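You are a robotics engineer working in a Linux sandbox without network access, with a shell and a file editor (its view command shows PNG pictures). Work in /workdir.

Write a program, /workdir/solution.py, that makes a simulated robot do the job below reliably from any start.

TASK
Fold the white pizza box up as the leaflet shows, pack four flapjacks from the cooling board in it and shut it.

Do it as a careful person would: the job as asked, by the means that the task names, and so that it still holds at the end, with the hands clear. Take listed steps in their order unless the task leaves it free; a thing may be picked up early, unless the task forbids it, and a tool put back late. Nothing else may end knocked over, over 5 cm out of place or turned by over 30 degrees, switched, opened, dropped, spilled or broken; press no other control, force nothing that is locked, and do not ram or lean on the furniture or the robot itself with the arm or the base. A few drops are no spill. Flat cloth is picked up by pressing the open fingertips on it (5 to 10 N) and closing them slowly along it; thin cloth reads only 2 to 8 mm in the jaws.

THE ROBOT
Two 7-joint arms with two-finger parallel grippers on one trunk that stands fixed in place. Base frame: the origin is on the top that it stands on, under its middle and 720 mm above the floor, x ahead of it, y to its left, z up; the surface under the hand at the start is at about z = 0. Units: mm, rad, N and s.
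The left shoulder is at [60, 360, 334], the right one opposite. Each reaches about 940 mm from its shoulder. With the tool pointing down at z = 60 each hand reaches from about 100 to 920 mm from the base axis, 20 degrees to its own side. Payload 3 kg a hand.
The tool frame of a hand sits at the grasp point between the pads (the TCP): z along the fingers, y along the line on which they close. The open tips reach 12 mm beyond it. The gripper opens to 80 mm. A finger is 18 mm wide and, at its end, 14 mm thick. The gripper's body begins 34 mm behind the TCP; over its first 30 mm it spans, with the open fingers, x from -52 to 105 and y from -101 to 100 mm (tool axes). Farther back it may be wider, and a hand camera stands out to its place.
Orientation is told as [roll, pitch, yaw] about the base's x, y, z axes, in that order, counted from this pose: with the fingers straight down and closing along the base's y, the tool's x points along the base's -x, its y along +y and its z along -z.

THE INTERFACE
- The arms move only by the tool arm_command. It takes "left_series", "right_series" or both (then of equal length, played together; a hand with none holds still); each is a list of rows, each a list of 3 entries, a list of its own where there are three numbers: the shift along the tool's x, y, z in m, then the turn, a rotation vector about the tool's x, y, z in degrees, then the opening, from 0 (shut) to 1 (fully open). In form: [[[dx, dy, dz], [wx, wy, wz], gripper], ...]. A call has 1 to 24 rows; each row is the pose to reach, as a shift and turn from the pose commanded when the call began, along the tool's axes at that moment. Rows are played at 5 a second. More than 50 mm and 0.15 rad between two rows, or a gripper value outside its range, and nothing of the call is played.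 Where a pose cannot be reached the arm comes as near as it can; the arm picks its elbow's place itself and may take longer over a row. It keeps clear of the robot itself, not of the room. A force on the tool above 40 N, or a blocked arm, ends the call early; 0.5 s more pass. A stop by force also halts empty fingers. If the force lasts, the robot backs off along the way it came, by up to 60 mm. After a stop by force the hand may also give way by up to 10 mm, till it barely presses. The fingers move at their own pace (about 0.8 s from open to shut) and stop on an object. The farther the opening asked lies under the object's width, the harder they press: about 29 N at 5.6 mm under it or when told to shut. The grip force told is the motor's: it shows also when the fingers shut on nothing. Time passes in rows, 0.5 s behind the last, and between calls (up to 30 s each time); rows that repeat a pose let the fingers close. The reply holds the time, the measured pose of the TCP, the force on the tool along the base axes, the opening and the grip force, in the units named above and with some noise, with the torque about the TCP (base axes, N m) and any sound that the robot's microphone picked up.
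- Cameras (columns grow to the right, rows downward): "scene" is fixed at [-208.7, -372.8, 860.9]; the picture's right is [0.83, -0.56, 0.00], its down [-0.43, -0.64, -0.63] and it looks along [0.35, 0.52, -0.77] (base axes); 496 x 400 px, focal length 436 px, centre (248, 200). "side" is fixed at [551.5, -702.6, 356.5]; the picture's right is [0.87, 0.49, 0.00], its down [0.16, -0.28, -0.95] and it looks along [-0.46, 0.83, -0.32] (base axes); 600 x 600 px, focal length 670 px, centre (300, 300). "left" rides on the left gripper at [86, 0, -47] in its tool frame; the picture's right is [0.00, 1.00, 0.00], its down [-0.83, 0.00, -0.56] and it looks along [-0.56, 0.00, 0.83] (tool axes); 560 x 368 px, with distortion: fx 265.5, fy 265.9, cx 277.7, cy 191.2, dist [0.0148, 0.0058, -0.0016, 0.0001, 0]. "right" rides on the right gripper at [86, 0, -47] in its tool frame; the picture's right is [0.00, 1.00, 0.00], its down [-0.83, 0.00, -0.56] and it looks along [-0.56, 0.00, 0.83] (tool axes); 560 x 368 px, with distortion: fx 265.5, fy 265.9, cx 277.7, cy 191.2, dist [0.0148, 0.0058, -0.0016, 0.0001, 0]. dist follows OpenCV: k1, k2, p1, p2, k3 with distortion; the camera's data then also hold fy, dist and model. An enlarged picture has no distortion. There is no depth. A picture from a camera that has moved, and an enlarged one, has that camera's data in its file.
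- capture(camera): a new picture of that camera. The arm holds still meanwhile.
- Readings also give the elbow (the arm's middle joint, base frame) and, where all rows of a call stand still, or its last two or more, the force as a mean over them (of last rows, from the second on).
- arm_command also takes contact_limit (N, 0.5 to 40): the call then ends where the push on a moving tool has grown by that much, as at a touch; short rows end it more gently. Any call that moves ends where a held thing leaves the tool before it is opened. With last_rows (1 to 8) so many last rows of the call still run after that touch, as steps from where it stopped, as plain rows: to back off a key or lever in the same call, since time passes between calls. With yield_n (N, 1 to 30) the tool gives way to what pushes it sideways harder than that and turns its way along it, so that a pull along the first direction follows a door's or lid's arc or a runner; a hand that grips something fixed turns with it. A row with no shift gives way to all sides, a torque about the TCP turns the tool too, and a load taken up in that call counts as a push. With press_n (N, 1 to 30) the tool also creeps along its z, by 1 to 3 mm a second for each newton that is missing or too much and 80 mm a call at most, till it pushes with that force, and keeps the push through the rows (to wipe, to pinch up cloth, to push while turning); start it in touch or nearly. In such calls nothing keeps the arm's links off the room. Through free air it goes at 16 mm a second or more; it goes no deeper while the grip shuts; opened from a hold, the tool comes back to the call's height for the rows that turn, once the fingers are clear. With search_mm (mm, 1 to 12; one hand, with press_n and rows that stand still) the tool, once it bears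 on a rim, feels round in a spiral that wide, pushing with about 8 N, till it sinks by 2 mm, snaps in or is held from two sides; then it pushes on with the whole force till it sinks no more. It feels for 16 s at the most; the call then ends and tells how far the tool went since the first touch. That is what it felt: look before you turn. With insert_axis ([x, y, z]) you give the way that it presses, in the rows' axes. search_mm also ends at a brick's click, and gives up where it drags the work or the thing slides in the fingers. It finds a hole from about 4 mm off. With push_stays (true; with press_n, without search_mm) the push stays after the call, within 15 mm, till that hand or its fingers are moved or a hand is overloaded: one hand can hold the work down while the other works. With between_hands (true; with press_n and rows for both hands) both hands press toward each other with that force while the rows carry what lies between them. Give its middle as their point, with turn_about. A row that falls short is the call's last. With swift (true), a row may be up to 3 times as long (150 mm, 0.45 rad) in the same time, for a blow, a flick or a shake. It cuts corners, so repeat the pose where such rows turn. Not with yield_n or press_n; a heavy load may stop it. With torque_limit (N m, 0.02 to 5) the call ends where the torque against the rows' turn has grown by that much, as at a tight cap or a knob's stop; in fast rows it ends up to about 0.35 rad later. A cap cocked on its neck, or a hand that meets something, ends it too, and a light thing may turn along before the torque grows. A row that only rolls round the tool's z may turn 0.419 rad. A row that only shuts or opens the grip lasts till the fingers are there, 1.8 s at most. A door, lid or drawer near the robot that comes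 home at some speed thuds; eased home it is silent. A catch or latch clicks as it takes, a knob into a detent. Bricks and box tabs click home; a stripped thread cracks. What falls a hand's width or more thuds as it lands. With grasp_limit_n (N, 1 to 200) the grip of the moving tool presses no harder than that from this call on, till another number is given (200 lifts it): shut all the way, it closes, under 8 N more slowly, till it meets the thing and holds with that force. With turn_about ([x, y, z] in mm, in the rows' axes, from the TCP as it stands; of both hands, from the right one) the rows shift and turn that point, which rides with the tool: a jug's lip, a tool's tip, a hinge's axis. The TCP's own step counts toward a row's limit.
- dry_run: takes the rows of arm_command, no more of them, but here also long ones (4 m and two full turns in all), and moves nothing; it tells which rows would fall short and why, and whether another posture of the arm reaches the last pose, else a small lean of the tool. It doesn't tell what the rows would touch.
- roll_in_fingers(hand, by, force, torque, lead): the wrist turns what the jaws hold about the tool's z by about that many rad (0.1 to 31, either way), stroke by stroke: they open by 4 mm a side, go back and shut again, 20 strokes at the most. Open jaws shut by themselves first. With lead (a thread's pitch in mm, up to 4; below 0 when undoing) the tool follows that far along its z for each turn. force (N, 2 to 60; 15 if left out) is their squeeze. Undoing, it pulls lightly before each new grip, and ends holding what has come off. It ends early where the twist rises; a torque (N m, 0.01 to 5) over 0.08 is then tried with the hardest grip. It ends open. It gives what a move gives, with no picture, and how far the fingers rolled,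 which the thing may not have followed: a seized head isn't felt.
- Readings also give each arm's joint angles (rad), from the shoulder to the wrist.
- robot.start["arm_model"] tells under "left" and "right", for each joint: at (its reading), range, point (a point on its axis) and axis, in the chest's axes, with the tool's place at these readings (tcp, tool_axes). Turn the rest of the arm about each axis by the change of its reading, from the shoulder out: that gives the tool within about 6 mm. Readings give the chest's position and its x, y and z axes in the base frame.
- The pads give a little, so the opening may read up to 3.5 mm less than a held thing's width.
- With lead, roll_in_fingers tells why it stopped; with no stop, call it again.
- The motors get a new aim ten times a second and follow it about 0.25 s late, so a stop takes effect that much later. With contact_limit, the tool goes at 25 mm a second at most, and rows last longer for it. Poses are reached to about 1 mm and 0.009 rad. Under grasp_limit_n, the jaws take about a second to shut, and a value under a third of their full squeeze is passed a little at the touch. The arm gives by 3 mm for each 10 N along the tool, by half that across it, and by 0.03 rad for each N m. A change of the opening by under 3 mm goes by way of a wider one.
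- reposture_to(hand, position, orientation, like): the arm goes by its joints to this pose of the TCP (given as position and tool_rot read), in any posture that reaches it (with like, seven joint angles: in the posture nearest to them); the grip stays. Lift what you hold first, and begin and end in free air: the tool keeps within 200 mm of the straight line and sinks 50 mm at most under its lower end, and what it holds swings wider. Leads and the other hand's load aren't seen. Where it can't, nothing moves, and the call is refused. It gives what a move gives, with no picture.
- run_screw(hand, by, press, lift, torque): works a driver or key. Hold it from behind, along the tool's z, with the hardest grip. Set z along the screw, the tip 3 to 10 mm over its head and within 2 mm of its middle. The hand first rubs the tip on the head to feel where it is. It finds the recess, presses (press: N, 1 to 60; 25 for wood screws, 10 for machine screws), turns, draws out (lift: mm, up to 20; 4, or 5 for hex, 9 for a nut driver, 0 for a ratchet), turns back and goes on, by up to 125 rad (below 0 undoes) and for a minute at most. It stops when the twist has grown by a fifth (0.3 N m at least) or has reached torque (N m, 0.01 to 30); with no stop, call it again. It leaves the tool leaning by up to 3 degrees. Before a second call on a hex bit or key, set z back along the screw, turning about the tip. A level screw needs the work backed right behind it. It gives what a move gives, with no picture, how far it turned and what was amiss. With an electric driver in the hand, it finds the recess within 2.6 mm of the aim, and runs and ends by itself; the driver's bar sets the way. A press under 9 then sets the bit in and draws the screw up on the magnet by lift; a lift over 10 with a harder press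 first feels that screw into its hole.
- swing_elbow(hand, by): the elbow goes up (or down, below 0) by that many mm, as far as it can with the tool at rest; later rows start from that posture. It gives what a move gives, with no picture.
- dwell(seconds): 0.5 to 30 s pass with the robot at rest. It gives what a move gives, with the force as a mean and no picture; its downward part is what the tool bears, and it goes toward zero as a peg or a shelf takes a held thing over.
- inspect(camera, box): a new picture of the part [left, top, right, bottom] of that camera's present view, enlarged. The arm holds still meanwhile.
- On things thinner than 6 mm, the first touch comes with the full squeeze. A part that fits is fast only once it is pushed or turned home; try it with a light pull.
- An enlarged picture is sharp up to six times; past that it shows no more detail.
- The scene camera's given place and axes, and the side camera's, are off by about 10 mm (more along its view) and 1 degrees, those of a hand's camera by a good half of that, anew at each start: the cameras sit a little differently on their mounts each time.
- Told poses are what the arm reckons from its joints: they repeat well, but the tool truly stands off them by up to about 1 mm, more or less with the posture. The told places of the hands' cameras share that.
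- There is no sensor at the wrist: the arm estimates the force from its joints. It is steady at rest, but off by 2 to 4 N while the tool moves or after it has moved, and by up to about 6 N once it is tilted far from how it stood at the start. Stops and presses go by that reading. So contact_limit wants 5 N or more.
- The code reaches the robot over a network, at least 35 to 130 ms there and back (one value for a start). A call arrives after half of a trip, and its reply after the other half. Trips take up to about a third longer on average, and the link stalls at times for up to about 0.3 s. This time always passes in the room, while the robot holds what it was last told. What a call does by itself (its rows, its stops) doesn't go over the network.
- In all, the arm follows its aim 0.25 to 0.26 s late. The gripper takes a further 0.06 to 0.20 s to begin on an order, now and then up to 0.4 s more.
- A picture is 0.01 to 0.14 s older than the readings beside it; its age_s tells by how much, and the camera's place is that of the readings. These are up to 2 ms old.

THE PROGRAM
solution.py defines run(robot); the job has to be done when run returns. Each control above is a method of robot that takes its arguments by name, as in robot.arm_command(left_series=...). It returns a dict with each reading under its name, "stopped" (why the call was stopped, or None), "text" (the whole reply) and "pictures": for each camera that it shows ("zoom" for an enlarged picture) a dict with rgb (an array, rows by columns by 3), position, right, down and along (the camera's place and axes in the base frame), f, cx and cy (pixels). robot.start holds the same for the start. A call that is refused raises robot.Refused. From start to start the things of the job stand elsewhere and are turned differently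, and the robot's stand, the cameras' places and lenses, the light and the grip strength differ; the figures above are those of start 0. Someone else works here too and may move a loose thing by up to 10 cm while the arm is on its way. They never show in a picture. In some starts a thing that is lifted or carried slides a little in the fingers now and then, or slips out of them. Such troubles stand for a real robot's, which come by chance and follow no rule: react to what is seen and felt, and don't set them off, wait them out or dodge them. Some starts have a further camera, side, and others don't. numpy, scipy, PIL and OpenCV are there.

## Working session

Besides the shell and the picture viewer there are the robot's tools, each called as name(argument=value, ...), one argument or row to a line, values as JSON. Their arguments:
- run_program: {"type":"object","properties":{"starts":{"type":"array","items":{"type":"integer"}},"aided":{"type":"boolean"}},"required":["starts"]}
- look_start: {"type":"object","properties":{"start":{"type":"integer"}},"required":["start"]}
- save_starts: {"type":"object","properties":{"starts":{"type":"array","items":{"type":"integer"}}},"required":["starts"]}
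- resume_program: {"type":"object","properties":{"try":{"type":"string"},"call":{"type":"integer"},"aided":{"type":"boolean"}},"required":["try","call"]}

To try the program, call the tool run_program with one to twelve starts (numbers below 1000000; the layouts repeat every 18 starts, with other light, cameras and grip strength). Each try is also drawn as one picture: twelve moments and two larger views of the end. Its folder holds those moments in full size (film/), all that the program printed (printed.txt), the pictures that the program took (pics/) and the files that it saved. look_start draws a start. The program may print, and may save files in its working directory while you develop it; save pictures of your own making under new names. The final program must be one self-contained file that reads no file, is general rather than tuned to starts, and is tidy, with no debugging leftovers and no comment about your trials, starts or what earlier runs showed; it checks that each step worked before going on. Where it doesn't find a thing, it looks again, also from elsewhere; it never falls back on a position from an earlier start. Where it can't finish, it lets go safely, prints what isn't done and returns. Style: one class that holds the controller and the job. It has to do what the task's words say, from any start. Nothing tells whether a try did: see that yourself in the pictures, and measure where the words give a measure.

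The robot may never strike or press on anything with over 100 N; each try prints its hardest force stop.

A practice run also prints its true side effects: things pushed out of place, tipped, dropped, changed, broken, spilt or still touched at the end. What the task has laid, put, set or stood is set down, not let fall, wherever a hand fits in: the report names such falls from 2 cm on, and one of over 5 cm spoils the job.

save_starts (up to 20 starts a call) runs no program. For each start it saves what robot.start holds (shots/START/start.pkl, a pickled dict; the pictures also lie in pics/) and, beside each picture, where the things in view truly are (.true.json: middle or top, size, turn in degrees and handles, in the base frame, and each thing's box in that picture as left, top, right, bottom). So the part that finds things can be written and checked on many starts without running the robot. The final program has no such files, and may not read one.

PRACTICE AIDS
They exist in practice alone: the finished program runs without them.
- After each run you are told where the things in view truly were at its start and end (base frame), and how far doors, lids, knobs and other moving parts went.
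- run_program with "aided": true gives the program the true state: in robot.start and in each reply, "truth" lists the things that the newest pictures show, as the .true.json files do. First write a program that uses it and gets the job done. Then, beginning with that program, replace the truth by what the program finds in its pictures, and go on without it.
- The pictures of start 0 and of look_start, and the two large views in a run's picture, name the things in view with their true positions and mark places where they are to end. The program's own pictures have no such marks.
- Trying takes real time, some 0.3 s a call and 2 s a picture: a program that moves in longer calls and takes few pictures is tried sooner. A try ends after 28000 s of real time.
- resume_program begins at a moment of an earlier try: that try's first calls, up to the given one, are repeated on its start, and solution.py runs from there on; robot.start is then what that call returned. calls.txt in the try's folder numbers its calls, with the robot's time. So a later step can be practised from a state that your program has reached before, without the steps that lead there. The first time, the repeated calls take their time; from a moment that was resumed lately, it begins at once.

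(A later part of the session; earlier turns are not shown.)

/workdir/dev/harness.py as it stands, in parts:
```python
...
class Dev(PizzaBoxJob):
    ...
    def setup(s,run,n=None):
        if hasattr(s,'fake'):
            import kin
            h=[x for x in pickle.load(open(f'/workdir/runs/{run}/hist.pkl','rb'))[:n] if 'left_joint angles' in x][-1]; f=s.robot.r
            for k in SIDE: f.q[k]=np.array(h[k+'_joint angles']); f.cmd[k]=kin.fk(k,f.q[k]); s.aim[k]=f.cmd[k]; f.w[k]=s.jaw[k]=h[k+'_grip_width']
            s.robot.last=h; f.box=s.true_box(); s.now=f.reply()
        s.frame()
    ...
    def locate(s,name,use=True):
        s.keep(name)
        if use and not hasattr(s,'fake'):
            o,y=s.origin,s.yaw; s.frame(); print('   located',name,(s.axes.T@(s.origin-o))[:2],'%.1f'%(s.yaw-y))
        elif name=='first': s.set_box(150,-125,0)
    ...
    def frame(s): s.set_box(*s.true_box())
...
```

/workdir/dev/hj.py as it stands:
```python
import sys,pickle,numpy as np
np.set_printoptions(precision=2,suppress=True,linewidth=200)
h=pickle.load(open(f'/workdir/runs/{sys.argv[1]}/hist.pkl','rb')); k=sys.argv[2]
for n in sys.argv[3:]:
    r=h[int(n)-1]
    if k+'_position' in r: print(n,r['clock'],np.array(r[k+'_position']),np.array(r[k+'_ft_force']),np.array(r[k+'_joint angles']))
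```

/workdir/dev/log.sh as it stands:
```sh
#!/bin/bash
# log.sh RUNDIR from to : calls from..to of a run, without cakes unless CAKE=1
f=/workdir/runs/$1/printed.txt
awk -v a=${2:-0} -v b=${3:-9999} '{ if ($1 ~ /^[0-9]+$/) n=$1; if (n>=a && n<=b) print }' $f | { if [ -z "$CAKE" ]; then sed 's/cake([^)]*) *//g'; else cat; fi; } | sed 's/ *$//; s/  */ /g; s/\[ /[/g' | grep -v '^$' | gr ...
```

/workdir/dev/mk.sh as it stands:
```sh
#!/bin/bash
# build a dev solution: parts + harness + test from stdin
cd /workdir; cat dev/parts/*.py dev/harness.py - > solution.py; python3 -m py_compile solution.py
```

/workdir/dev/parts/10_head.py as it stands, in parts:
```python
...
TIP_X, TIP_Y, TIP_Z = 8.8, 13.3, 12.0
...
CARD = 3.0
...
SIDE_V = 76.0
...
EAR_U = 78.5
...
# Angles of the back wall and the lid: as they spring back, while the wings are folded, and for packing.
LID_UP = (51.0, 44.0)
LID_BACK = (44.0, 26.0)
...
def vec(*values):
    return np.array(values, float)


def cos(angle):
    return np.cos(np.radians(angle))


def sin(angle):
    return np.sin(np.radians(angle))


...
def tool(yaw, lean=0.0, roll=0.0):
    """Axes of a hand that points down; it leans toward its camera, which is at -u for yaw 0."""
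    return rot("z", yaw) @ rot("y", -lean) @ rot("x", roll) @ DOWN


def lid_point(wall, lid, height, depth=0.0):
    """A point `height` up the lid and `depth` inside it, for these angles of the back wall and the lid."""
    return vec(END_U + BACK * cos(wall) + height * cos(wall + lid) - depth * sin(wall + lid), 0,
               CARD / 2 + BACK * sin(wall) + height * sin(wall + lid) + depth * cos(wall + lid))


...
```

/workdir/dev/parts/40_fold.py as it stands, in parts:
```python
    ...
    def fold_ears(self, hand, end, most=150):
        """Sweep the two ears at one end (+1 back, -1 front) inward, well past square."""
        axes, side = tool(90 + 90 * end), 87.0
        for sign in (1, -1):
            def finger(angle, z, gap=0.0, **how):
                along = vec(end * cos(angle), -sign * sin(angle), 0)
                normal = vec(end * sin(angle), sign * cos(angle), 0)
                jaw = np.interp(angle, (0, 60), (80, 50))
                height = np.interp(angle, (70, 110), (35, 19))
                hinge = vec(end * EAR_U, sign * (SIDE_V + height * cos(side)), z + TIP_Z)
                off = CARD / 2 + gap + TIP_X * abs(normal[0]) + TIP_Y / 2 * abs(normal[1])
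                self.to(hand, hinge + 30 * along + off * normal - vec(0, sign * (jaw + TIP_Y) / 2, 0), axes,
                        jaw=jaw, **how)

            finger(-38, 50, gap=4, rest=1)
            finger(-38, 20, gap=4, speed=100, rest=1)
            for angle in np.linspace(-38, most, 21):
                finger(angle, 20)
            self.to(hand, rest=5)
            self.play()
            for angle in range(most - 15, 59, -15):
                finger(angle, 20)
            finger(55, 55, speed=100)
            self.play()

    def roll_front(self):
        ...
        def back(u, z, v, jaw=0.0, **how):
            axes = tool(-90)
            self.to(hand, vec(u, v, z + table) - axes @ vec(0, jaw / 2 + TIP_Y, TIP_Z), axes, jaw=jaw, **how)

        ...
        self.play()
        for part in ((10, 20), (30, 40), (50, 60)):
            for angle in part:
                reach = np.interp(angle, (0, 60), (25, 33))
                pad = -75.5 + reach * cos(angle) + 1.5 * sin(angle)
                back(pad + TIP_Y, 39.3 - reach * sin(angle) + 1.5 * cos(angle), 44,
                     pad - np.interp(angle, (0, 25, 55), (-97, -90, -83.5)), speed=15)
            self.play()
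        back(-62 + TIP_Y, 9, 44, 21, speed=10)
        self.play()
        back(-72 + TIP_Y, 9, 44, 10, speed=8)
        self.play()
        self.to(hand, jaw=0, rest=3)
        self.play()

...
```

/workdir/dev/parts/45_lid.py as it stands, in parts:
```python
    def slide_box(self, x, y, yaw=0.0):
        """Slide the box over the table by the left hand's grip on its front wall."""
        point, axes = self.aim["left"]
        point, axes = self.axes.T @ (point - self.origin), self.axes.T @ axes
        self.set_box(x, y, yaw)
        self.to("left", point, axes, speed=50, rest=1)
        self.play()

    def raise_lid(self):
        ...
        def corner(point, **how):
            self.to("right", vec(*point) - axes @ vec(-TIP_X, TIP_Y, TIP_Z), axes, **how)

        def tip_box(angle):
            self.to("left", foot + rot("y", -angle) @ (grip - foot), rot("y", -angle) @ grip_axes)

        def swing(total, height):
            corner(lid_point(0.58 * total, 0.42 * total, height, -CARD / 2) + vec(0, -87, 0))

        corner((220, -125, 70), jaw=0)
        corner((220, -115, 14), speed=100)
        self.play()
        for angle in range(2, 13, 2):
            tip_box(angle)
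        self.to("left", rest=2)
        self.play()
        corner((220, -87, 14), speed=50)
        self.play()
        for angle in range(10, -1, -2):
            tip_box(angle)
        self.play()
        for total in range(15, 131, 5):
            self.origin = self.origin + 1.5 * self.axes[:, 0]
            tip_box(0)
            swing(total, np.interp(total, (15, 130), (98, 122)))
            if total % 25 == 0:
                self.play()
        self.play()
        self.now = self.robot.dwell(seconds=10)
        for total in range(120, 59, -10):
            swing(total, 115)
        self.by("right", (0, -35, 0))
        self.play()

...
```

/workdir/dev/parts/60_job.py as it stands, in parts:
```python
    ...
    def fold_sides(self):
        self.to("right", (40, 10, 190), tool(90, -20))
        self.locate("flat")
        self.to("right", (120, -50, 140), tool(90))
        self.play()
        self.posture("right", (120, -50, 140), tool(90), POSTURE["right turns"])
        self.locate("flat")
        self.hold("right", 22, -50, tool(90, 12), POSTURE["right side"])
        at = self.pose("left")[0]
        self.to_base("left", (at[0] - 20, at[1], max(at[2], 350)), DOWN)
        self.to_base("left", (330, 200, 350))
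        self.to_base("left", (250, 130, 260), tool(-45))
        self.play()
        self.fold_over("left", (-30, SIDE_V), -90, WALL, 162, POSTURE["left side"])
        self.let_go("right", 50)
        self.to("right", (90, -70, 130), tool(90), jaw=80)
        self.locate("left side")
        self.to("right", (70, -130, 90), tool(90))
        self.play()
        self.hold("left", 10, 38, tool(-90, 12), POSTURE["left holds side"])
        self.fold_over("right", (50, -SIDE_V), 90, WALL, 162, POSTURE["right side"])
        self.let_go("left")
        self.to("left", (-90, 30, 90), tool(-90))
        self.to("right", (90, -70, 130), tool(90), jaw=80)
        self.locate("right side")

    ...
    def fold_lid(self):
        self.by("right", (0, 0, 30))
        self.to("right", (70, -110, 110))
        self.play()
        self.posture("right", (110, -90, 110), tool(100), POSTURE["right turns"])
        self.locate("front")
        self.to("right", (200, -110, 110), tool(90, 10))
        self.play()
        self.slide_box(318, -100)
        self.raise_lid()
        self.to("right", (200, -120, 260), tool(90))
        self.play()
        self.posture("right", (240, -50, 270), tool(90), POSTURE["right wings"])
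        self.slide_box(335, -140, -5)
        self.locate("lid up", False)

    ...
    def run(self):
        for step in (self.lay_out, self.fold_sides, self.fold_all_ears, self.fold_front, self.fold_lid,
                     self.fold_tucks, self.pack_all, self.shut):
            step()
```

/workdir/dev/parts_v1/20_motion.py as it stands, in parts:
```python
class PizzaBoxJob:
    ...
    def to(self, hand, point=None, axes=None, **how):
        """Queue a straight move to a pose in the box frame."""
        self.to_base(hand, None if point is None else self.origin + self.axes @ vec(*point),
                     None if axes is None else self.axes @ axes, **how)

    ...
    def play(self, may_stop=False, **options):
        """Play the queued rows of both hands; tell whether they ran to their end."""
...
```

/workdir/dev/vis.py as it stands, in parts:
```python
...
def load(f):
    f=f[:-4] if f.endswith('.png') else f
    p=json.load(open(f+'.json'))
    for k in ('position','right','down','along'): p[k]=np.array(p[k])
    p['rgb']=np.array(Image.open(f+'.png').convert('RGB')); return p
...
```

run_program(
  starts=[5,9,11],
  aided=true,
)

```text
start 5: the program ran to its end; ended at 175 s after 79 calls; force stops 1, the hardest at 40 N; side effects: bake box lid is still touched; bake box left front ear is still touched; picture: runs/072_start5/film.png
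truly, at the start (base frame, mm): white pizza box middle [179.0, -124.0, 2.0], turned -95.0 degrees; flapjack middle [202.0, 226.0, 19.0], turned -91.0 degrees; white pizza box inside top [181.0, -124.0, 3.0], turned -95.0 degrees; flapjack middle [98.0, 226.0, 19.0], turned -84.0 degrees; flapjack middle [202.0, 134.0, 19.0], turned -83.0 degrees; flapjack middle [98.0, 134.0, 19.0], turned -87.0 degrees; leaflet middle [469.0, 302.0, 133.0], turned -81.0 degrees; white pizza box lid flap middle [465.0, -148.0, 2.0], turned to 0.0 degrees (shut 90.0, open 0.0); white pizza box left lid wing middle [385.0, -55.0, 2.0], turned to 0.0 degrees (shut 90.0, open 0.0); white pizza box lid middle [375.0, -140.0, 2.0], turned to 0.0 degrees (shut 90.0, open 0.0); light switch middle [739.0, 550.0, 430.0], turned to 8.0 degrees (shut -8.0, open 8.0); white pizza box left back ear middle [287.0, -37.0, 2.0], turned to 0.0 degrees (shut 90.0, open 0.0); white pizza box right lid wing middle [370.0, -227.0, 2.0], turned to 0.0 degrees (shut 90.0, open 0.0); white pizza box back wall middle [280.0, -132.0, 2.0], turned to -0.0 degrees (shut 90.0, open 0.0); white pizza box right back ear middle [271.0, -227.0, 2.0], turned to 0.0 degrees (shut 90.0, open 0.0); white pizza box left side middle [187.0, -29.0, 2.0], turned to 0.0 degrees (shut 90.0, open 0.0)
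truly, at the end (base frame, mm): white pizza box middle [339.0, -121.0, 2.0], turned -89.0 degrees; flapjack middle [202.0, 226.0, 19.0], turned -91.0 degrees; flapjack middle [98.0, 226.0, 19.0], turned -84.0 degrees; flapjack middle [202.0, 134.0, 19.0], turned -83.0 degrees; white pizza box front wall middle [238.0, -122.0, 2.0], turned to 0.0 degrees (shut 90.0, open 0.0); white pizza box left front ear middle [253.0, -69.0, 20.0], turned to 74.0 degrees (shut 90.0, open 0.0); white pizza box wall top middle [216.0, -123.0, 2.0], turned to 0.5 degrees (shut 90.0, open 0.0); white pizza box back wall middle [440.0, -119.0, 2.0], turned to -0.0 degrees (shut 90.0, open 0.0); white pizza box lid middle [535.0, -117.0, 2.0], turned to 0.0 degrees (shut 90.0, open 0.0); white pizza box inner wall middle [194.0, -123.0, 2.0], turned to 0.0 degrees (shut 90.0, open 0.0); white pizza box left back ear middle [420.0, -65.0, 20.0], turned to 80.8 degrees (shut 90.0, open 0.0); white pizza box right back ear middle [421.0, -175.0, 21.0], turned to 81.5 degrees (shut 90.0, open 0.0); white pizza box left lid wing middle [536.0, -31.0, 2.0], turned to 0.2 degrees (shut 90.0, open 0.0); white pizza box right lid wing middle [539.0, -204.0, 2.0], turned to 0.2 degrees (shut 90.0, open 0.0); white pizza box right front ear middle [243.0, -214.0, 20.0], turned to -36.0 degrees (shut 90.0, open 0.0); white pizza box left side middle [338.0, -45.0, 21.0], turned to 92.0 degrees (shut 90.0, open 0.0)
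truly, parts that move: white pizza box lid flap turns from 90 (shut) to 0 (open) degrees: 0 at the start, 0 to 0 on the way, 0 at the end; white pizza box left lid wing turns from 90 (shut) to 0 (open) degrees: 0 at the start, 0 to 0.2 on the way, 0.2 at the end; white pizza box lid turns from 90 (shut) to 0 (open) degrees: 0 at the start, -0.2 to 0.1 on the way, 0 at the end; light switch turns from -8 (shut) to 8 (open) degrees: 8 at the start, 8 to 8 on the way, 8 at the end; white pizza box left back ear turns from 90 (shut) to 0 (open) degrees: 0 at the start, -61.5 to 150.9 on the way, 80.8 at the end; white pizza box right lid wing turns from 90 (shut) to 0 (open) degrees: 0 at the start, 0 to 0.2 on the way, 0.2 at the end; white pizza box back wall turns from 90 (shut) to 0 (open) degrees: -0 at the start, -0.3 to 0.3 on the way, -0 at the end; white pizza box right back ear turns from 90 (shut) to 0 (open) degrees: 0 at the start, -65.1 to 151.8 on the way, 81.5 at the end

start 9: the program ran to its end; ended at 303 s after 142 calls; force stops 0; side effects: bake box front is still touched; bake box inner is still touched; picture: runs/072_start9/film.png
truly, at the start (base frame, mm): white pizza box middle [188.0, -116.0, 2.0], turned -91.0 degrees; flapjack middle [98.0, 226.0, 19.0], turned -84.0 degrees; white pizza box inside top [190.0, -116.0, 3.0], turned -91.0 degrees; flapjack middle [202.0, 226.0, 19.0], turned -91.0 degrees; flapjack middle [202.0, 134.0, 19.0], turned -83.0 degrees; flapjack middle [98.0, 134.0, 19.0], turned -87.0 degrees; light switch middle [739.0, 550.0, 430.0], turned to 8.0 degrees (shut -8.0, open 8.0); leaflet middle [460.0, 300.0, 133.0], turned -95.0 degrees; white pizza box lid flap middle [475.0, -122.0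, 2.0], turned to 0.0 degrees (shut 90.0, open 0.0); white pizza box left lid wing middle [389.0, -34.0, 2.0], turned to 0.0 degrees (shut 90.0, open 0.0); white pizza box lid middle [384.0, -120.0, 2.0], turned to 0.0 degrees (shut 90.0, open 0.0); white pizza box right lid wing middle [385.0, -206.0, 2.0], turned to 0.0 degrees (shut 90.0, open 0.0)
truly, at the end (base frame, mm): white pizza box middle [335.0, -139.0, 2.0], turned -95.0 degrees; flapjack middle [98.0, 226.0, 19.0], turned -84.0 degrees; white pizza box inside top [337.0, -139.0, 3.0], turned -95.0 degrees; flapjack middle [202.0, 226.0, 19.0], turned -91.0 degrees; flapjack middle [202.0, 134.0, 19.0], turned -83.0 degrees; flapjack middle [98.0, 134.0, 19.0], turned -87.0 degrees; white pizza box left front ear middle [262.0, -79.0, 20.0], turned to 89.5 degrees (shut 90.0, open 0.0); white pizza box inner wall middle [261.0, -133.0, 22.0], turned to 99.2 degrees (shut 90.0, open 0.0); white pizza box front wall middle [254.0, -132.0, 21.0], turned to 89.8 degrees (shut 90.0, open 0.0); white pizza box wall top middle [257.0, -132.0, 40.0], turned to 81.5 degrees (shut 90.0, open 0.0); white pizza box left side middle [342.0, -62.0, 21.0], turned to 89.8 degrees (shut 90.0, open 0.0); white pizza box right front ear middle [253.0, -185.0, 21.0], turned to 89.5 degrees (shut 90.0, open 0.0); white pizza box lid flap middle [530.0, -154.0, 172.0], turned to 0.0 degrees (shut 90.0, open 0.0); white pizza box right side middle [329.0, -215.0, 21.0], turned to 89.5 degrees (shut 90.0, open 0.0); white pizza box left back ear middle [419.0, -90.0, 20.0], turned to 85.6 degrees (shut 90.0, open 0.0); white pizza box back wall middle [430.0, -146.0, 15.0], turned to 45.0 degrees (shut 90.0, open 0.0)
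truly, parts that move: light switch turns from -8 (shut) to 8 (open) degrees: 8 at the start, 8 to 8 on the way, 8 at the end; white pizza box lid flap turns from 90 (shut) to 0 (open) degrees: 0 at the start, 0 to 0 on the way, 0 at the end; white pizza box left lid wing turns from 90 (shut) to 0 (open) degrees: 0 at the start, 0 to 0.1 on the way, 0.1 at the end; white pizza box lid turns from 90 (shut) to 0 (open) degrees: 0 at the start, -0.3 to 30.7 on the way, 14.1 at the end; white pizza box right lid wing turns from 90 (shut) to 0 (open) degrees: 0 at the start, 0 to 13.2 on the way, 1.5 at the end; white pizza box back wall turns from 90 (shut) to 0 (open) degrees: -0 at the start, -0.6 to 45.5 on the way, 45 at the end; white pizza box left back ear turns from 90 (shut) to 0 (open) degrees: 0 at the start, -58.3 to 152.5 on the way, 85.6 at the end; white pizza box right back ear turns from 90 (shut) to 0 (open) degrees: 0 at the start, -66.4 to 151.2 on the way, 88.3 at the end

start 11: the program ran to its end; ended at 292 s after 140 calls; force stops 0; side effects: bake box front is still touched; bake box inner is still touched; picture: runs/072_start11/film.png
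truly, at the start (base frame, mm): white pizza box middle [201.0, -111.0, 2.0], turned -90.0 degrees; flapjack middle [202.0, 226.0, 19.0], turned -91.0 degrees; white pizza box inside top [203.0, -111.0, 3.0], turned -90.0 degrees; flapjack middle [98.0, 226.0, 19.0], turned -84.0 degrees; flapjack middle [202.0, 134.0, 19.0], turned -83.0 degrees; flapjack middle [98.0, 134.0, 19.0], turned -87.0 degrees; leaflet middle [453.0, 307.0, 133.0], turned -91.0 degrees; white pizza box lid flap middle [488.0, -109.0, 2.0], turned to 0.0 degrees (shut 90.0, open 0.0); white pizza box left lid wing middle [399.0, -23.0, 2.0], turned to 0.0 degrees (shut 90.0, open 0.0); white pizza box lid middle [397.0, -110.0, 2.0], turned to 0.0 degrees (shut 90.0, open 0.0); white pizza box right lid wing middle [401.0, -196.0, 2.0], turned to 0.0 degrees (shut 90.0, open 0.0); white pizza box left back ear middle [300.0, -15.0, 2.0], turned to 0.0 degrees (shut 90.0, open 0.0); white pizza box back wall middle [302.0, -110.0, 2.0], turned to -0.0 degrees (shut 90.0, open 0.0)
truly, at the end (base frame, mm): white pizza box middle [335.0, -139.0, 2.0], turned -95.0 degrees; flapjack middle [202.0, 226.0, 19.0], turned -91.0 degrees; white pizza box inside top [337.0, -139.0, 3.0], turned -95.0 degrees; flapjack middle [98.0, 226.0, 19.0], turned -84.0 degrees; flapjack middle [202.0, 134.0, 19.0], turned -83.0 degrees; flapjack middle [98.0, 134.0, 19.0], turned -87.0 degrees; white pizza box left front ear middle [261.0, -80.0, 21.0], turned to 89.5 degrees (shut 90.0, open 0.0); white pizza box inner wall middle [260.0, -133.0, 21.0], turned to 94.2 degrees (shut 90.0, open 0.0); white pizza box front wall middle [254.0, -132.0, 21.0], turned to 89.4 degrees (shut 90.0, open 0.0);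 white pizza box wall top middle [257.0, -133.0, 40.0], turned to 86.5 degrees (shut 90.0, open 0.0); white pizza box left side middle [341.0, -63.0, 21.0], turned to 89.7 degrees (shut 90.0, open 0.0); white pizza box right front ear middle [253.0, -186.0, 21.0], turned to 89.5 degrees (shut 90.0, open 0.0); white pizza box lid flap middle [528.0, -154.0, 174.0], turned to 0.0 degrees (shut 90.0, open 0.0); white pizza box right side middle [329.0, -216.0, 21.0], turned to 89.3 degrees (shut 90.0, open 0.0); white pizza box left back ear middle [419.0, -91.0, 21.0], turned to 85.6 degrees (shut 90.0, open 0.0); white pizza box back wall middle [430.0, -147.0, 15.0], turned to 45.5 degrees (shut 90.0, open 0.0)
truly, parts that move: white pizza box lid flap turns from 90 (shut) to 0 (open) degrees: 0 at the start, 0 to 0 on the way, 0 at the end; white pizza box left lid wing turns from 90 (shut) to 0 (open) degrees: 0 at the start, 0 to 0.1 on the way, 0.1 at the end; white pizza box lid turns from 90 (shut) to 0 (open) degrees: 0 at the start, -0.3 to 30.7 on the way, 14.2 at the end; white pizza box right lid wing turns from 90 (shut) to 0 (open) degrees: 0 at the start, 0 to 12.8 on the way, 1.5 at the end; white pizza box left back ear turns from 90 (shut) to 0 (open) degrees: 0 at the start, -62.1 to 153.7 on the way, 85.6 at the end; white pizza box back wall turns from 90 (shut) to 0 (open) degrees: -0 at the start, -0.6 to 45.7 on the way, 45.5 at the end; white pizza box right back ear turns from 90 (shut) to 0 (open) degrees: 0 at the start, -68.1 to 151.2 on the way, 88.5 at the end; white pizza box left side turns from 90 (shut) to 0 (open) degrees: 0 at the start, 0 to 155.2 on the way, 89.7 at the end
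```

```bash
cd /workdir; for r in $(ls runs | tail -3); do echo $r; dev/log.sh $r | cut -c1-150 | grep '=\|rror\|Trouble\|located flat' | grep -v 'fold_ears' | sed 's/ t[0-9]* / /; s/\.[0-9]\([] ]\)/\1/g' | tail -n +6; done
```

```text
072_start11
31 fold_over L[-29 62 28] F[-3 12 19] w0 lbe=-30 lfe=-30 ls=148
32 fold_over dwel L[-29 60 25] F[-2 5 10] w0 R[21 -50 16] F[2 -5 26] w64 lbe=-62 lfe=-62 ls=155
33 fold_over L[-30 105 62] F[0 -4 2] w0 lbe=-34 lfe=-34 ls=93
50 fold_over R[51 -108. 43] F[1 -18 10] w0 rs=53
51 fold_over R[49 -121 16. ] F[-1 -8 -1] w0 rs=24
52 fold_over R[49 -79 40] F[2 -7 -1] w0 rs=109
53 fold_over R[49 -63 28] F[-3 -14 18] w0 rbe=-35 rfe=-35 rs=149
54 fold_over dwel L[12 36 16] F[-2 7 27] w64 R[49 -61 24] F[0 -9 6] w0 rbe=-68 rfe=-68 rs=157
55 fold_over R[50 -105 63] F[0 1 -4] w0 rbe=-38 rfe=-38 rs=94
86 keep R[39 -12 129] F[1 -1 -3] w80 ls=87 rs=88
100 roll_front L[-151 -0 50] F[-9 1 7] w0 iw=16 wt=48
101 roll_front L[-169 -1. 20. ] F[-8 -1 2] w0 iw=4 wt=23
102 roll_front L[-112 43. 80] F[-4 -4 3] w33 fw=64 iw=11 lfe=86 ls=86 rfe=86 rs=87 wt=45
103 roll_front L[-74 43 54] F[-3 -2 5] w48 fw=91 iw=13 lfe=94 ls=87 rfe=93 rs=88 wt=76
104 roll_front L[-69 43 44] F[0 -3 4] w42 fw=88 lfe=89 ls=90 rfe=89 rs=90 wt=95
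105 roll_front L[-67 43 35] F[2 -3 4] w35 iw=27 wt=98
106 roll_front L[-70. 43. 26] F[1 -3 6] w26 fw=88 iw=49
107 roll_front L[-72 43. 24] F[1 0 10] w21 iw=58
108 roll_front L[-74 43 25] F[4 -2 9] w17 iw=82 wt=82
109 roll_front L[-74 43 25] F[4 -2 9] w16 iw=83 wt=81
110 let_go R[55 -12 86] F[1 0 -5] w64 fw=89 iw=87 wt=79
111 click_tabs R[89 -99 110] F[-1 -1 -1] w0 iw=89 wt=77
112 click_tabs repo R[60. -100 109] F[0 1 -3] w0 iw=93 wt=75
114 click_tabs repo R[-78 -80 79] F[0 -1 -2] w0 iw=109 wt=71
116 click_tabs L[-76 43 24] F[-3 -3 2] w9 iw=104 wt=75
117 click_tabs R[-77 -62 54] F[1 -6 20] w0 BOX(325,-112,2 y1 t0) iw=94 wt=86 heard: click, click
128 raise_lid L[-80 42. 24] F[-3 1 8] w9 BOX(318,-99,4 y1 t1) fw=90 l=5
129 raise_lid L[-80 42 24] F[-5 -2 7] w9 R[222 -101. 57] F[1 -1 -5] w0 BOX(323,-98,5 y1 t2) bw~17 l=11 rlw=1
130 raise_lid L[-79 42 24] F[-2 -2 8] w9 R[197. -100 105] F[1 -2 -6] w0 BOX(331,-97,7 y2 t4) bw~32 l=16 rlw=2
131 raise_lid L[-80 42 24] F[-2 0 8] w9 R[152 -100 140. ] F[0 -1 -4] w0 BOX(338,-97,6 y2 t3) bw~58 l=14 rbe=86
132 raise_lid L[-81 42 24] F[-1 -2 8] w9 R[96 -101. 155. ] F[2 -2 -5] w0 BOX(344,-98,5 y2 t2) bw~81 l=12 rbe=88
133 raise_lid L[-81 42 24] F[-3 -1 8] w9 R[38. -100 144] F[1 -1 -3] w0 BOX(351,-99,4 y0 t2) bw~93 l=30
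134 raise_lid L[-82 42 24] F[-6 0 8] w9 R[28 -100 140] F[8 -2 1] w0 l=31 rlw=13
136 raise_lid R[185 -135 128] F[0 1 -3] w0 BOX(353,-99,2 y0 t0) bw~45 fw=90 l=14 rlw=2
137 fold_lid R[199 -119 260] F[-1 -2 -3] w0 lbe=86
072_start5
33 fold_over L[-29 62 28] F[-4 14 15] w0 lbe=-29 lfe=-29 ls=148
34 fold_over dwel L[-29 60 25] F[-1 8 6] w0 R[21 -50 16] F[1 -8 27] w64 lbe=-62 lfe=-62 ls=155
35 fold_over L[-29 104 62] F[-1 0 -4] w0 lbe=-34 lfe=-34 ls=92
51 fold_over R[51 -108. 43] F[1 -18 13] w0 rs=52
52 fold_over R[50. -120 15] F[-1 -7 3] w0 rs=23
53 fold_over R[49 -80 40] F[-1 -5 1] w0 rs=108
54 fold_over R[49 -63. 28] F[-5 -12 18] w0 rbe=-33 rfe=-33 rs=149
55 fold_over dwel L[12 36 16] F[-2 9 25] w64 R[50. -61 25] F[0 -6 9] w0 BOX(324,-116,1 y1 t0) rbe=-65 rfe=-65 rs=156
56 fold_over R[49 -105 62] F[0 -1 -1] w0 rbe=-36 rfe=-36 rs=93
<run_path>.Trouble: the left hand was held up: stopped in row 24 (right hand): the force on the tool passed its limit at 40 N (the readings are from a
072_start9
33 fold_over L[-29 61 28] F[-2 12 16] w0 lbe=-28 lfe=-28 ls=147
34 fold_over dwel L[-29 59 26. ] F[-1 6 8] w0 R[21 -50 16] F[1 -5 27] w64 lbe=-58 lfe=-58 ls=154
35 fold_over L[-29 104 63] F[2 -1 -3] w0 lbe=-32 lfe=-32 ls=92
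52 fold_over R[51 -107 44. ] F[2 -17 12] w0 rs=52
53 fold_over R[50 -120 16] F[2 -5 2] w0 rs=24
54 fold_over R[49 -79 40] F[-1 -5 3] w0 rs=109
55 fold_over R[49 -63. 28] F[-2 -13 20] w0 rbe=-34 rfe=-34 rs=149
56 fold_over dwel L[11 36 16] F[-3 8 26] w63 R[50 -61. 25] F[-1 -6 9] w0 rbe=-66 rfe=-66 rs=157
57 fold_over R[49 -105 63] F[1 1 1] w0 rbe=-37 rfe=-37 rs=94
88 keep R[40 -11 129] F[1 -1 -1] w80 ls=87
102 roll_front L[-149 0 50] F[-7 4 5] w0 BOX(323,-113,1 y1 t0) iw=15 wt=48
103 roll_front L[-168 0 19] F[-6 2 1] w0 iw=0 wt=22
104 roll_front L[-111 42 80] F[-3 -4 2] w33 fw=65 iw=8 lfe=86 ls=85 rfe=86 rs=86 wt=44
105 roll_front L[-73 43 54] F[-3 1 3] w45 fw=91 iw=12 lfe=94 ls=87 rfe=93 rs=88 wt=78
106 roll_front L[-69 43 45] F[1 2 3] w42 fw=88 iw=11 lfe=91 ls=90 rfe=90 rs=90 wt=97
107 roll_front L[-66 43 35] F[4 -1 4] w35 iw=28 lfe=89 wt=98
108 roll_front L[-68 43 25] F[3 -1 3] w26 iw=52
109 roll_front L[-69 43 23] F[5 1 5] w22 iw=59
110 roll_front L[-73 43 25] F[8 1 6] w13 iw=96 wt=73
111 roll_front L[-75 43 25] F[2 1 9] w9 fw=90 iw=111 wt=69
118 click_tabs L[-75 43. 25] F[2 1 0] w9 iw=108 wt=72
119 click_tabs R[-78 -62 54] F[0 -6 21] w0 iw=99 wt=81 heard: click, click
130 raise_lid L[-78 41 25] F[-2 0 8] w9 BOX(318,-99,3 y1 t1) l=6
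131 raise_lid L[-79 42 25] F[-5 3 8] w9 R[222 -100 57] F[0 0 -2] w0 BOX(323,-98,4 y1 t2) bw~17 l=11 rlw=2
132 raise_lid L[-79 42 25] F[-4 2 6] w9 R[197 -100 105] F[0 -2 -2] w0 BOX(331,-97,5 y2 t3) bw~28 l=23
133 raise_lid L[-80 42 25] F[-5 2 8] w9 R[152 -101 140] F[0 0 -1] w0 BOX(338,-97,5 y2 t2) bw~54 l=20
134 raise_lid L[-80 42 25] F[-5 1 10] w9 R[97. -100 155] F[2 -1 -1] w0 BOX(345,-97,4 y2 t2) bw~78 l=17 rbe=88
135 raise_lid L[-80 42 25] F[-6 2 10] w9 R[38 -100 144] F[1 1 0] w0 BOX(351,-100,3 y0 t1) bw~91 l=30
136 raise_lid L[-81 42 25] F[-7 2 10] w9 R[29 -101 141] F[4 -1 4] w0 rlw=13
138 raise_lid R[185 -135 129. ] F[-1 2 0] w0 BOX(353,-100,2 y0 t0) bw~45 l=14 rlw=2
139 fold_lid R[199 -120 260] F[0 0 0] w0 lbe=86
```

```bash
cd /workdir; for r in 072_start5 072_start9; do dev/log.sh $r 60 88 | cut -c1-330 | grep 'fold_ears\|hold\|locat'; done
```

```text
60 hold t132 L[-100.3 0. 90.2] F[0 1 -1] w64.6
61 hold repo t133 L[-99.4 0.3 80. ] F[-2 1 -1] w64.6
62 hold t135 L[-100. -0.1 16.5] F[0 2 3] w64.6
63 hold t137 L[-99.9 -0.1 16.2] F[-2 5 14] w64.6
66 fold_ears t146 R[78.4 13.2 31.9] F[3 -1 0] w49.6 lbe=113
67 fold_ears t148 R[57.9 20. 32.1] F[2 -1 -1] w49.6 lbe=151 ls=90
68 fold_ears t151 R[105.9 27.2 66.9] F[0 -2 -1] w52.5 lbe=81
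69 fold_ears t156 R[78. -12.4 32.4] F[2 -1 1] w50.2 ls=87 rbe=114
70 fold_ears t159 R[58.2 -20. 32.2] F[1 0 0] w49.9 rbe=152 rs=89
71 fold_ears t162 R[105.3 -27.3 67. ] F[-1 0 0] w52.2 rbe=82 rs=87
 located back ears [0. 0.] 0.0
74 hold t164 R[159.7 0.2 89.7] F[0 -1 2] w64.0
75 hold repo t165 R[159.9 0.4 79.4] F[0 0 0] w64.0
76 hold t167 R[160.3 -0.2 15.2] F[0 -3 5] w64.3
77 hold t169 R[160.3 -0.2 15.1] F[-3 -5 14] w64.3
79 fold_ears t175 L[-82.5 12.9 32.6] F[0 0 -2] w49.6 BOX(339,-121,2 y1 t0) lfe=74 stopped in row 24 (right hand): the force on the tool passed its limit at 40 N (the readings are from after the stop); the commanded pose is now the measured one
 located right side [2. -1.] 0.6
61 hold t136 L[-100.5 0.3 90.6] F[0 1 0] w63.7
62 hold repo t137 L[-100. -0.7 80.7] F[0 1 1] w63.7
63 hold t139 L[-100. -0.4 16.4] F[0 1 4] w63.7
64 hold t141 L[-99.6 -0.8 16.1] F[-3 4 13] w63.7
67 fold_ears t150 R[78.4 12.7 32. ] F[1 0 -1] w49.6 lbe=115
68 fold_ears t153 R[58.5 19.9 32.1] F[1 -1 -1] w49.6 lbe=152 ls=90
69 fold_ears t156 R[106.2 27.4 66.8] F[0 0 0] w52.6 lbe=82 ls=85
70 fold_ears t161 R[79. -12.7 31.5] F[2 -1 0] w50.4 rbe=112 rs=93
71 fold_ears t164 R[58.1 -20.2 32.2] F[1 1 0] w50.4 rbe=151 rs=90
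72 fold_ears t166 R[106.1 -27.8 66.8] F[0 0 0] w52.5 rbe=81 rs=88
 located back ears [-0. -1.] 0.0
75 hold t169 R[159.7 -0.2 89.6] F[-1 -1 0] w63.7
76 hold repo t170 R[160.2 0.3 80. ] F[-1 0 1] w63.7
77 hold t172 R[159.9 0.5 15.6] F[-1 0 4] w63.5
78 hold t173 R[159.9 0.5 15.5] F[-3 -3 14] w63.5
80 fold_ears t180 L[-73.9 12.7 32.4] F[-2 1 0] w50.1 lfe=122
81 fold_ears t183 L[-58.5 20.2 32.6] F[-1 0 -1] w50.1 lfe=151 ls=89
82 fold_ears t185 L[-105.5 26.9 67.4] F[0 0 -2] w52.2 lfe=81
83 fold_ears t191 L[-79.2 -12.9 32.9] F[-1 0 -2] w50.4 rfe=113
84 fold_ears t193 L[-58.8 -20.2 32.5] F[-1 2 -1] w50.2 rfe=152
85 fold_ears t196 L[-106.1 -27.6 67.5] F[0 1 -2] w54.2 rfe=82
```

```bash
cd /workdir; python3 dev/hj.py 072_start5 right 76 77 78 79; python3 - <<'E'
import pickle
h=pickle.load(open('runs/072_start5/hist.pkl','rb'))
print(h[77]['text'][:300]); print(); print(h[78]['text'])
E
grep -l "(right hand): the force" runs/*/printed.txt; tail -3 runs/072_start5/calls.txt
```

```text
76 167.1 [ 483.3 -114.6   15.2] [-0.3 -3.   5.1] [-0.51  0.84  0.9   2.28 -1.23  0.66 -1.81]
77 168.7 [ 483.3 -114.6   15.1] [-2.8 -5.1 15.8] [-0.5   0.84  0.9   2.28 -1.23  0.66 -1.81]
78 169.9 [ 483.3 -114.6   15.1] [-2.6 -3.9 14.3] [-0.5   0.84  0.9   2.28 -1.23  0.66 -1.81]
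79 175.2 [ 485.2 -114.8   15.2] [-0.5 -1.6  4.7] [-0.5   0.84  0.9   2.27 -1.23  0.67 -1.82]
clock: 169.9
left_position: [223.6, -116.8, 69.3]
left_tool_rot: [0.0, -0.173, 0.01]
left_ft_force: [-0.9, 0.8, -1.7]
left_torque: [-0.2, -0.11, -0.03]
left_grip_width: 64.6
left_grip_force: 0.0
left_joint angles: [1.696, 0.401, -0.405, 2.403, -0.04, 0.326, 1.372]
left_elbow: [68.2, 164.0, 595.0]
ri

clock: 175.2
left_position: [240.4, -103.9, 32.6]
left_tool_rot: [-0.002, 0.002, 0.014]
left_ft_force: [-0.1, -0.5, -2.2]
left_torque: [-0.02, 0.09, 0.04]
left_grip_width: 49.6
left_grip_force: 0.5
left_joint angles: [1.381, 0.468, -0.147, 2.368, 0.218, 0.316, 1.056]
left_elbow: [113.0, 150.8, 578.9]
right_position: [485.2, -114.8, 15.2]
right_tool_rot: [0.0, 0.002, -3.128]
right_ft_force: [-0.5, -1.6, 4.7]
right_torque: [0.11, 0.1, -0.02]
right_grip_width: 64.0
right_grip_force: 0.0
right_joint angles: [-0.504, 0.84, 0.895, 2.272, -1.227, 0.665, -1.822]
right_elbow: [327.0, -434.2, 506.9]
left joints allow a turn about the tool's z of: [5.585, -1.571]
chest position: [-0.0, -0.1, 334.1]
chest axes: [[1.0, 0.0, 0.0], [0.0, 1.0, 0.0], [0.0, 0.0, 1.0]]
stops so far: 1, the hardest at 40 N
stopped in row 24 (right hand): the force on the tool passed its limit at 40 N (the readings are from after the stop); the commanded pose is now the measured one
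runs/005_start0/printed.txt
runs/006_start0/printed.txt
runs/006_start17/printed.txt
runs/007_start7/printed.txt
runs/008_start2/printed.txt
runs/032_start14/printed.txt
runs/040_start14/printed.txt
runs/041_start14/printed.txt
runs/050_start14/printed.txt
runs/054_start14/printed.txt
runs/064_start10/printed.txt
runs/064_start3/printed.txt
runs/064_start5/printed.txt
runs/064_start6/printed.txt
runs/064_start9/printed.txt
runs/066_start10/printed.txt
runs/072_start5/printed.txt
77 168.7 s arm_command
78 169.9 s arm_command
79 175.2 s arm_command
```

```bash
cd /workdir; for s in 5 9 10 12; do echo $s; dev/log.sh 064_start$s | grep -B2 "passed its limit" | head -3 | cut -c1-250; done; cd dev; ./mk.sh <<'E'
def test(j):
    j.frame()
    hand,end,sign='left',-1,1
    axes, side = tool(90 + 90 * end), 87.0
    def finger(angle, z, gap=0.0, **how):
        along = vec(end * cos(angle), -sign * sin(angle), 0)
        normal = vec(end * sin(angle), sign * cos(angle), 0)
        jaw = np.interp(angle, (0, 60), (80, 50))
        height = np.interp(angle, (70, 110), (35, 19))
        hinge = vec(end * EAR_U, sign * (SIDE_V + height * cos(side)), z + TIP_Z)
        off = CARD / 2 + gap + TIP_X * abs(normal[0]) + TIP_Y / 2 * abs(normal[1])
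        j.to(hand, hinge + 30 * along + off * normal - vec(0, sign * (jaw + TIP_Y) / 2, 0), axes, jaw=jaw, **how)
    finger(-38, 50, gap=4, rest=1)
    finger(-38, 20, gap=4, speed=100, rest=1)
    for k,angle in enumerate(np.linspace(-38, 150, 21)):
        finger(angle, 20)
        if k%3==0: j.play()
E
```

```text
5
27 fold_over t51 L[-30.8 106.9 43.3] F[-7 18 8] w0.0 ls=52
28 fold_over t53 L[-30.2 119.8 15.6] F[-1 3 -2] w0.0 ls=23
29 fold_over t55 L[-29.6 108.6 32.2] F[1 3 -2] w0.0 BOX(322,-136,2 y1 t0) stopped in row 6 (right hand): the force on the tool passed its limit at 40 N (the readings are from after the stop); the commanded pose is now the measured one
9
33 let_go t80 R[15.3 -48.6 58.3] F[1 0 -1] w64.2
34 fold_sides t81 R[50.3 -129.8 70.6] F[1 2 0] w64.2
35 fold_sides repo t84 R[189.1 -152. 29.9] F[2 -2 4] w64.2 stopped (right hand): the force on the tool passed its limit at 40 N (the readings are from after the stop); the commanded pose is now the measured one
10
33 let_go t79 R[14.7 -49. 59.1] F[0 -2 4] w64.0
34 fold_sides t80 R[50.4 -129.5 71. ] F[-1 -1 4] w64.0
35 fold_sides repo t82 R[133.7 -75.1 27.7] F[-3 0 7] w64.0 BOX(330,-120,2 y1 t0) stopped (right hand): the force on the tool passed its limit at 40 N (the readings are from after the stop); the commanded pose is now the measured one
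12
```

resume_program(
  try="072_start5",
  call=78,
  aided=true,
)

```text
start 5: the program ran to its end; ended at 179 s after 7 calls; force stops 0; side effects: bake box lid is still touched; bake box left front ear is still touched; picture: runs/073_start5/film.png
truly, at the start (base frame, mm): white pizza box middle [179.0, -124.0, 2.0], turned -95.0 degrees; flapjack middle [202.0, 226.0, 19.0], turned -91.0 degrees; white pizza box inside top [181.0, -124.0, 3.0], turned -95.0 degrees; flapjack middle [98.0, 226.0, 19.0], turned -84.0 degrees; flapjack middle [202.0, 134.0, 19.0], turned -83.0 degrees; flapjack middle [98.0, 134.0, 19.0], turned -87.0 degrees; leaflet middle [469.0, 302.0, 133.0], turned -81.0 degrees; white pizza box lid flap middle [465.0, -148.0, 2.0], turned to 0.0 degrees (shut 90.0, open 0.0); white pizza box left lid wing middle [385.0, -55.0, 2.0], turned to 0.0 degrees (shut 90.0, open 0.0); white pizza box lid middle [375.0, -140.0, 2.0], turned to 0.0 degrees (shut 90.0, open 0.0); light switch middle [739.0, 550.0, 430.0], turned to 8.0 degrees (shut -8.0, open 8.0); white pizza box left back ear middle [287.0, -37.0, 2.0], turned to 0.0 degrees (shut 90.0, open 0.0); white pizza box right lid wing middle [370.0, -227.0, 2.0], turned to 0.0 degrees (shut 90.0, open 0.0); white pizza box back wall middle [280.0, -132.0, 2.0], turned to -0.0 degrees (shut 90.0, open 0.0); white pizza box right back ear middle [271.0, -227.0, 2.0], turned to 0.0 degrees (shut 90.0, open 0.0); white pizza box left side middle [187.0, -29.0, 2.0], turned to 0.0 degrees (shut 90.0, open 0.0)
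truly, at the end (base frame, mm): white pizza box middle [324.0, -117.0, 2.0], turned -89.0 degrees; flapjack middle [202.0, 226.0, 19.0], turned -91.0 degrees; flapjack middle [98.0, 226.0, 19.0], turned -84.0 degrees; flapjack middle [202.0, 134.0, 19.0], turned -83.0 degrees; white pizza box lid middle [520.0, -113.0, 2.0], turned to 0.1 degrees (shut 90.0, open 0.0); white pizza box left front ear middle [261.0, -58.0, 20.0], turned to 136.1 degrees (shut 90.0, open 0.0); white pizza box front wall middle [223.0, -119.0, 2.0], turned to 0.0 degrees (shut 90.0, open 0.0); white pizza box back wall middle [425.0, -115.0, 2.0], turned to -0.1 degrees (shut 90.0, open 0.0); white pizza box wall top middle [201.0, -119.0, 2.0], turned to 0.5 degrees (shut 90.0, open 0.0); white pizza box inner wall middle [179.0, -119.0, 2.0], turned to 0.0 degrees (shut 90.0, open 0.0); white pizza box left side middle [322.0, -41.0, 21.0], turned to 92.4 degrees (shut 90.0, open 0.0); white pizza box right lid wing middle [524.0, -200.0, 2.0], turned to 0.1 degrees (shut 90.0, open 0.0); white pizza box left back ear middle [404.0, -61.0, 19.0], turned to 80.9 degrees (shut 90.0, open 0.0); white pizza box left lid wing middle [521.0, -27.0, 2.0], turned to 0.1 degrees (shut 90.0, open 0.0); white pizza box right back ear middle [406.0, -171.0, 21.0], turned to 81.6 degrees (shut 90.0, open 0.0); white pizza box right front ear middle [228.0, -210.0, 20.0], turned to -36.0 degrees (shut 90.0, open 0.0)
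truly, parts that move: white pizza box lid flap turns from 90 (shut) to 0 (open) degrees: 0 at the start, 0 to 0 on the way, 0 at the end; white pizza box left lid wing turns from 90 (shut) to 0 (open) degrees: 0 at the start, 0 to 0.1 on the way, 0.1 at the end; white pizza box lid turns from 90 (shut) to 0 (open) degrees: 0 at the start, -0.2 to 0.1 on the way, 0.1 at the end; light switch turns from -8 (shut) to 8 (open) degrees: 8 at the start, 8 to 8 on the way, 8 at the end; white pizza box left back ear turns from 90 (shut) to 0 (open) degrees: 0 at the start, -61.5 to 150.9 on the way, 80.9 at the end; white pizza box right lid wing turns from 90 (shut) to 0 (open) degrees: 0 at the start, 0 to 0.1 on the way, 0.1 at the end; white pizza box back wall turns from 90 (shut) to 0 (open) degrees: -0 at the start, -0.3 to 0.3 on the way, -0.1 at the end; white pizza box right back ear turns from 90 (shut) to 0 (open) degrees: 0 at the start, -65.1 to 151.8 on the way, 81.6 at the end
```

```bash
cd /workdir; dev/log.sh $(ls runs | tail -1) | cut -c1-240
```

```text
1 test t172 L[-94.5 58.6 32.4] F[0 3 -2] w80.0 BOX(323,-116,2 y1 t0) lfe=-34 ls=87 rbe=82
2 test t173 L[-106.4 45.1 32.2] F[0 2 -3] w80.0 lbe=81 lfe=-10
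3 test t174 L[-110.6 35.8 32.1] F[0 3 -4] w71.0 lfe=15
4 test t175 L[-108.7 29.5 32. ] F[0 2 -2] w57.3 lfe=42
5 test t177 L[-97.8 19.8 32.9] F[-3 3 -3] w50.6 lfe=74
6 test t178 L[-83.1 13.4 32.1] F[-2 2 -1] w50.6 lfe=105
7 test t179 L[-68.4 14.4 32.3] F[-1 -1 -1] w50.2 lfe=136 ls=92
```

```bash
cd /workdir/dev; ./mk.sh <<'E'
def test(j):
    j.setup('072_start5',73)
    j.fold_ears('left',-1)
E
```

```text
(no output)
```

resume_program(
  try="072_start5",
  call=78,
  aided=true,
)

```text
start 5: the program ran to its end; ended at 187 s after 5 calls; force stops 1, the hardest at 40 N; side effects: bake box lid is still touched; bake box right front ear is still touched; picture: runs/074_start5/film.png
truly, at the start (base frame, mm): white pizza box middle [179.0, -124.0, 2.0], turned -95.0 degrees; flapjack middle [202.0, 226.0, 19.0], turned -91.0 degrees; white pizza box inside top [181.0, -124.0, 3.0], turned -95.0 degrees; flapjack middle [98.0, 226.0, 19.0], turned -84.0 degrees; flapjack middle [202.0, 134.0, 19.0], turned -83.0 degrees; flapjack middle [98.0, 134.0, 19.0], turned -87.0 degrees; leaflet middle [469.0, 302.0, 133.0], turned -81.0 degrees; white pizza box lid flap middle [465.0, -148.0, 2.0], turned to 0.0 degrees (shut 90.0, open 0.0); white pizza box left lid wing middle [385.0, -55.0, 2.0], turned to 0.0 degrees (shut 90.0, open 0.0); white pizza box lid middle [375.0, -140.0, 2.0], turned to 0.0 degrees (shut 90.0, open 0.0); light switch middle [739.0, 550.0, 430.0], turned to 8.0 degrees (shut -8.0, open 8.0); white pizza box left back ear middle [287.0, -37.0, 2.0], turned to 0.0 degrees (shut 90.0, open 0.0); white pizza box right lid wing middle [370.0, -227.0, 2.0], turned to 0.0 degrees (shut 90.0, open 0.0); white pizza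 box back wall middle [280.0, -132.0, 2.0], turned to -0.0 degrees (shut 90.0, open 0.0); white pizza box right back ear middle [271.0, -227.0, 2.0], turned to 0.0 degrees (shut 90.0, open 0.0); white pizza box left side middle [187.0, -29.0, 2.0], turned to 0.0 degrees (shut 90.0, open 0.0)
truly, at the end (base frame, mm): white pizza box middle [334.0, -116.0, 2.0], turned -88.0 degrees; flapjack middle [202.0, 226.0, 19.0], turned -91.0 degrees; white pizza box inside top [336.0, -116.0, 3.0], turned -88.0 degrees; flapjack middle [98.0, 226.0, 19.0], turned -84.0 degrees; flapjack middle [202.0, 134.0, 19.0], turned -83.0 degrees; white pizza box front wall middle [233.0, -119.0, 2.0], turned to 0.1 degrees (shut 90.0, open 0.0); white pizza box right front ear middle [255.0, -171.0, 20.0], turned to 83.4 degrees (shut 90.0, open 0.0); white pizza box wall top middle [211.0, -120.0, 2.0], turned to 0.5 degrees (shut 90.0, open 0.0); white pizza box lid middle [530.0, -109.0, 2.0], turned to 0.0 degrees (shut 90.0, open 0.0); white pizza box back wall middle [435.0, -112.0, 2.0], turned to -0.0 degrees (shut 90.0, open 0.0); white pizza box inner wall middle [189.0, -121.0, 2.0], turned to 0.0 degrees (shut 90.0, open 0.0); white pizza box left front ear middle [251.0, -64.0, 21.0], turned to 81.5 degrees (shut 90.0, open 0.0); white pizza box right back ear middle [417.0, -167.0, 20.0], turned to 81.6 degrees (shut 90.0, open 0.0); white pizza box left back ear middle [414.0, -57.0, 21.0], turned to 80.8 degrees (shut 90.0, open 0.0); white pizza box right lid wing middle [536.0, -195.0, 2.0], turned to 0.1 degrees (shut 90.0, open 0.0); white pizza box left lid wing middle [530.0, -23.0, 2.0], turned to 0.1 degrees (shut 90.0, open 0.0)
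truly, parts that move: white pizza box lid flap turns from 90 (shut) to 0 (open) degrees: 0 at the start, 0 to 0 on the way, 0 at the end; white pizza box left lid wing turns from 90 (shut) to 0 (open) degrees: 0 at the start, 0 to 0.1 on the way, 0.1 at the end; white pizza box lid turns from 90 (shut) to 0 (open) degrees: 0 at the start, 0 to 0.1 on the way, 0 at the end; light switch turns from -8 (shut) to 8 (open) degrees: 8 at the start, 8 to 8 on the way, 8 at the end; white pizza box left back ear turns from 90 (shut) to 0 (open) degrees: 0 at the start, 0 to 80.9 on the way, 80.8 at the end; white pizza box right lid wing turns from 90 (shut) to 0 (open) degrees: 0 at the start, 0 to 0.1 on the way, 0.1 at the end; white pizza box back wall turns from 90 (shut) to 0 (open) degrees: -0 at the start, -0.1 to 0.1 on the way, -0 at the end; white pizza box right back ear turns from 90 (shut) to 0 (open) degrees: 0 at the start, 0 to 81.7 on the way, 81.6 at the end
```

```bash
cd /workdir; dev/log.sh $(ls runs | tail -1) | cut -c1-240
```

```text
1 fold_ears t175 L[-73.2 13.4 32.3] F[-1 0 -2] w49.6 BOX(324,-117,2 y1 t0) lbe=81 lfe=126 ls=92
2 fold_ears t178 L[-58.5 19.7 32.4] F[-1 0 -3] w49.6 lfe=152 ls=90 rbe=82
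3 fold_ears t180 L[-105.7 27.6 67.5] F[2 1 -2] w52.5 lfe=82
4 fold_ears t186 L[-81.8 -13.9 32.5] F[-12 0 0] w50.6 BOX(327,-116,2 y1 t0) rfe=95
5 fold_ears t187 L[-81.2 -13.8 32.6] F[-1 3 -2] w50.2 BOX(334,-116,2 y2 t0) rfe=84 stopped in row 2 (right hand): the force on the tool passed its limit at 40 N (the readings are from after the stop); the commanded pose is now the measured 
 self.play()
 ~~~~~~~~~^^
<run_path>.Trouble: the left hand was held up: stopped in row 2 (right hand): the force on the tool passed its limit at 40 N (the readings are from after the stop); the commanded pose is now the measured one
```

```bash
cd /workdir/dev; python3 - <<'E'
p='parts/40_fold.py'; s=open(p).read()
a=s.index('            finger(-38, 50'); b=s.index('            self.to(hand, rest=5)')
s=s[:a]+'''            finger(-35, 50, gap=4, rest=1)
            finger(-35, 16, gap=4, speed=100, rest=1)
            for angle in np.linspace(-35, most, 21):
                finger(angle, np.interp(angle, (30, 120), (16, 23)))
'''+s[b:]
s=s.replace("""                finger(angle, 20)
            finger(55, 55""","""                finger(angle, np.interp(angle, (60, most), (17, 23)))
            finger(55, 55""")
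s=s.replace("back(-62 + TIP_Y, 9, 44, 21, speed=10)","back(-62 + TIP_Y, 12, 44, 21, speed=10)").replace("back(-72 + TIP_Y, 9, 44, 10, speed=8)","back(-72 + TIP_Y, 14, 44, 10, speed=8)")
open(p,'w').write(s)
p='parts/45_lid.py'; s=open(p).read()
s=s.replace("lid_point(0.58 * total, 0.42 * total, height, -CARD / 2)","lid_point(0.6 * total, 0.4 * total, 108, -CARD / 2)").replace("def swing(total, height)","def swing(total)")
s=s.replace("range(15, 131, 5)","range(15, 121, 5)").replace("swing(total, np.interp(total, (15, 130), (98, 122)))","swing(total)").replace("range(120, 59, -10)","range(110, 49, -10)").replace("swing(total, 115)","swing(total)").replace("corner((220,","corner((228,")
open(p,'w').write(s)
p='parts/60_job.py'; s=open(p).read()
s=s.replace("WALL, 162,","WALL, 158,")
s=s.replace('''        self.locate("front")
''','''        self.to("left", jaw=16, rest=2)
        self.to("left", (-78, 44, 24), tool(-90), speed=20, rest=1)
        self.play()
        self.to("left", jaw=0)
        self.locate("front")
''').replace("self.slide_box(318, -100)","self.slide_box(310, -100)")
open(p,'w').write(s)
p='parts/10_head.py'; s=open(p).read()
s=s.replace("LID_UP = (51.0, 44.0)","LID_UP = (44.0, 22.0)")
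open(p,'w').write(s)
E
./mk.sh <<'E'
def test(j):
    j.run()
E
```

```text
(no output)
```

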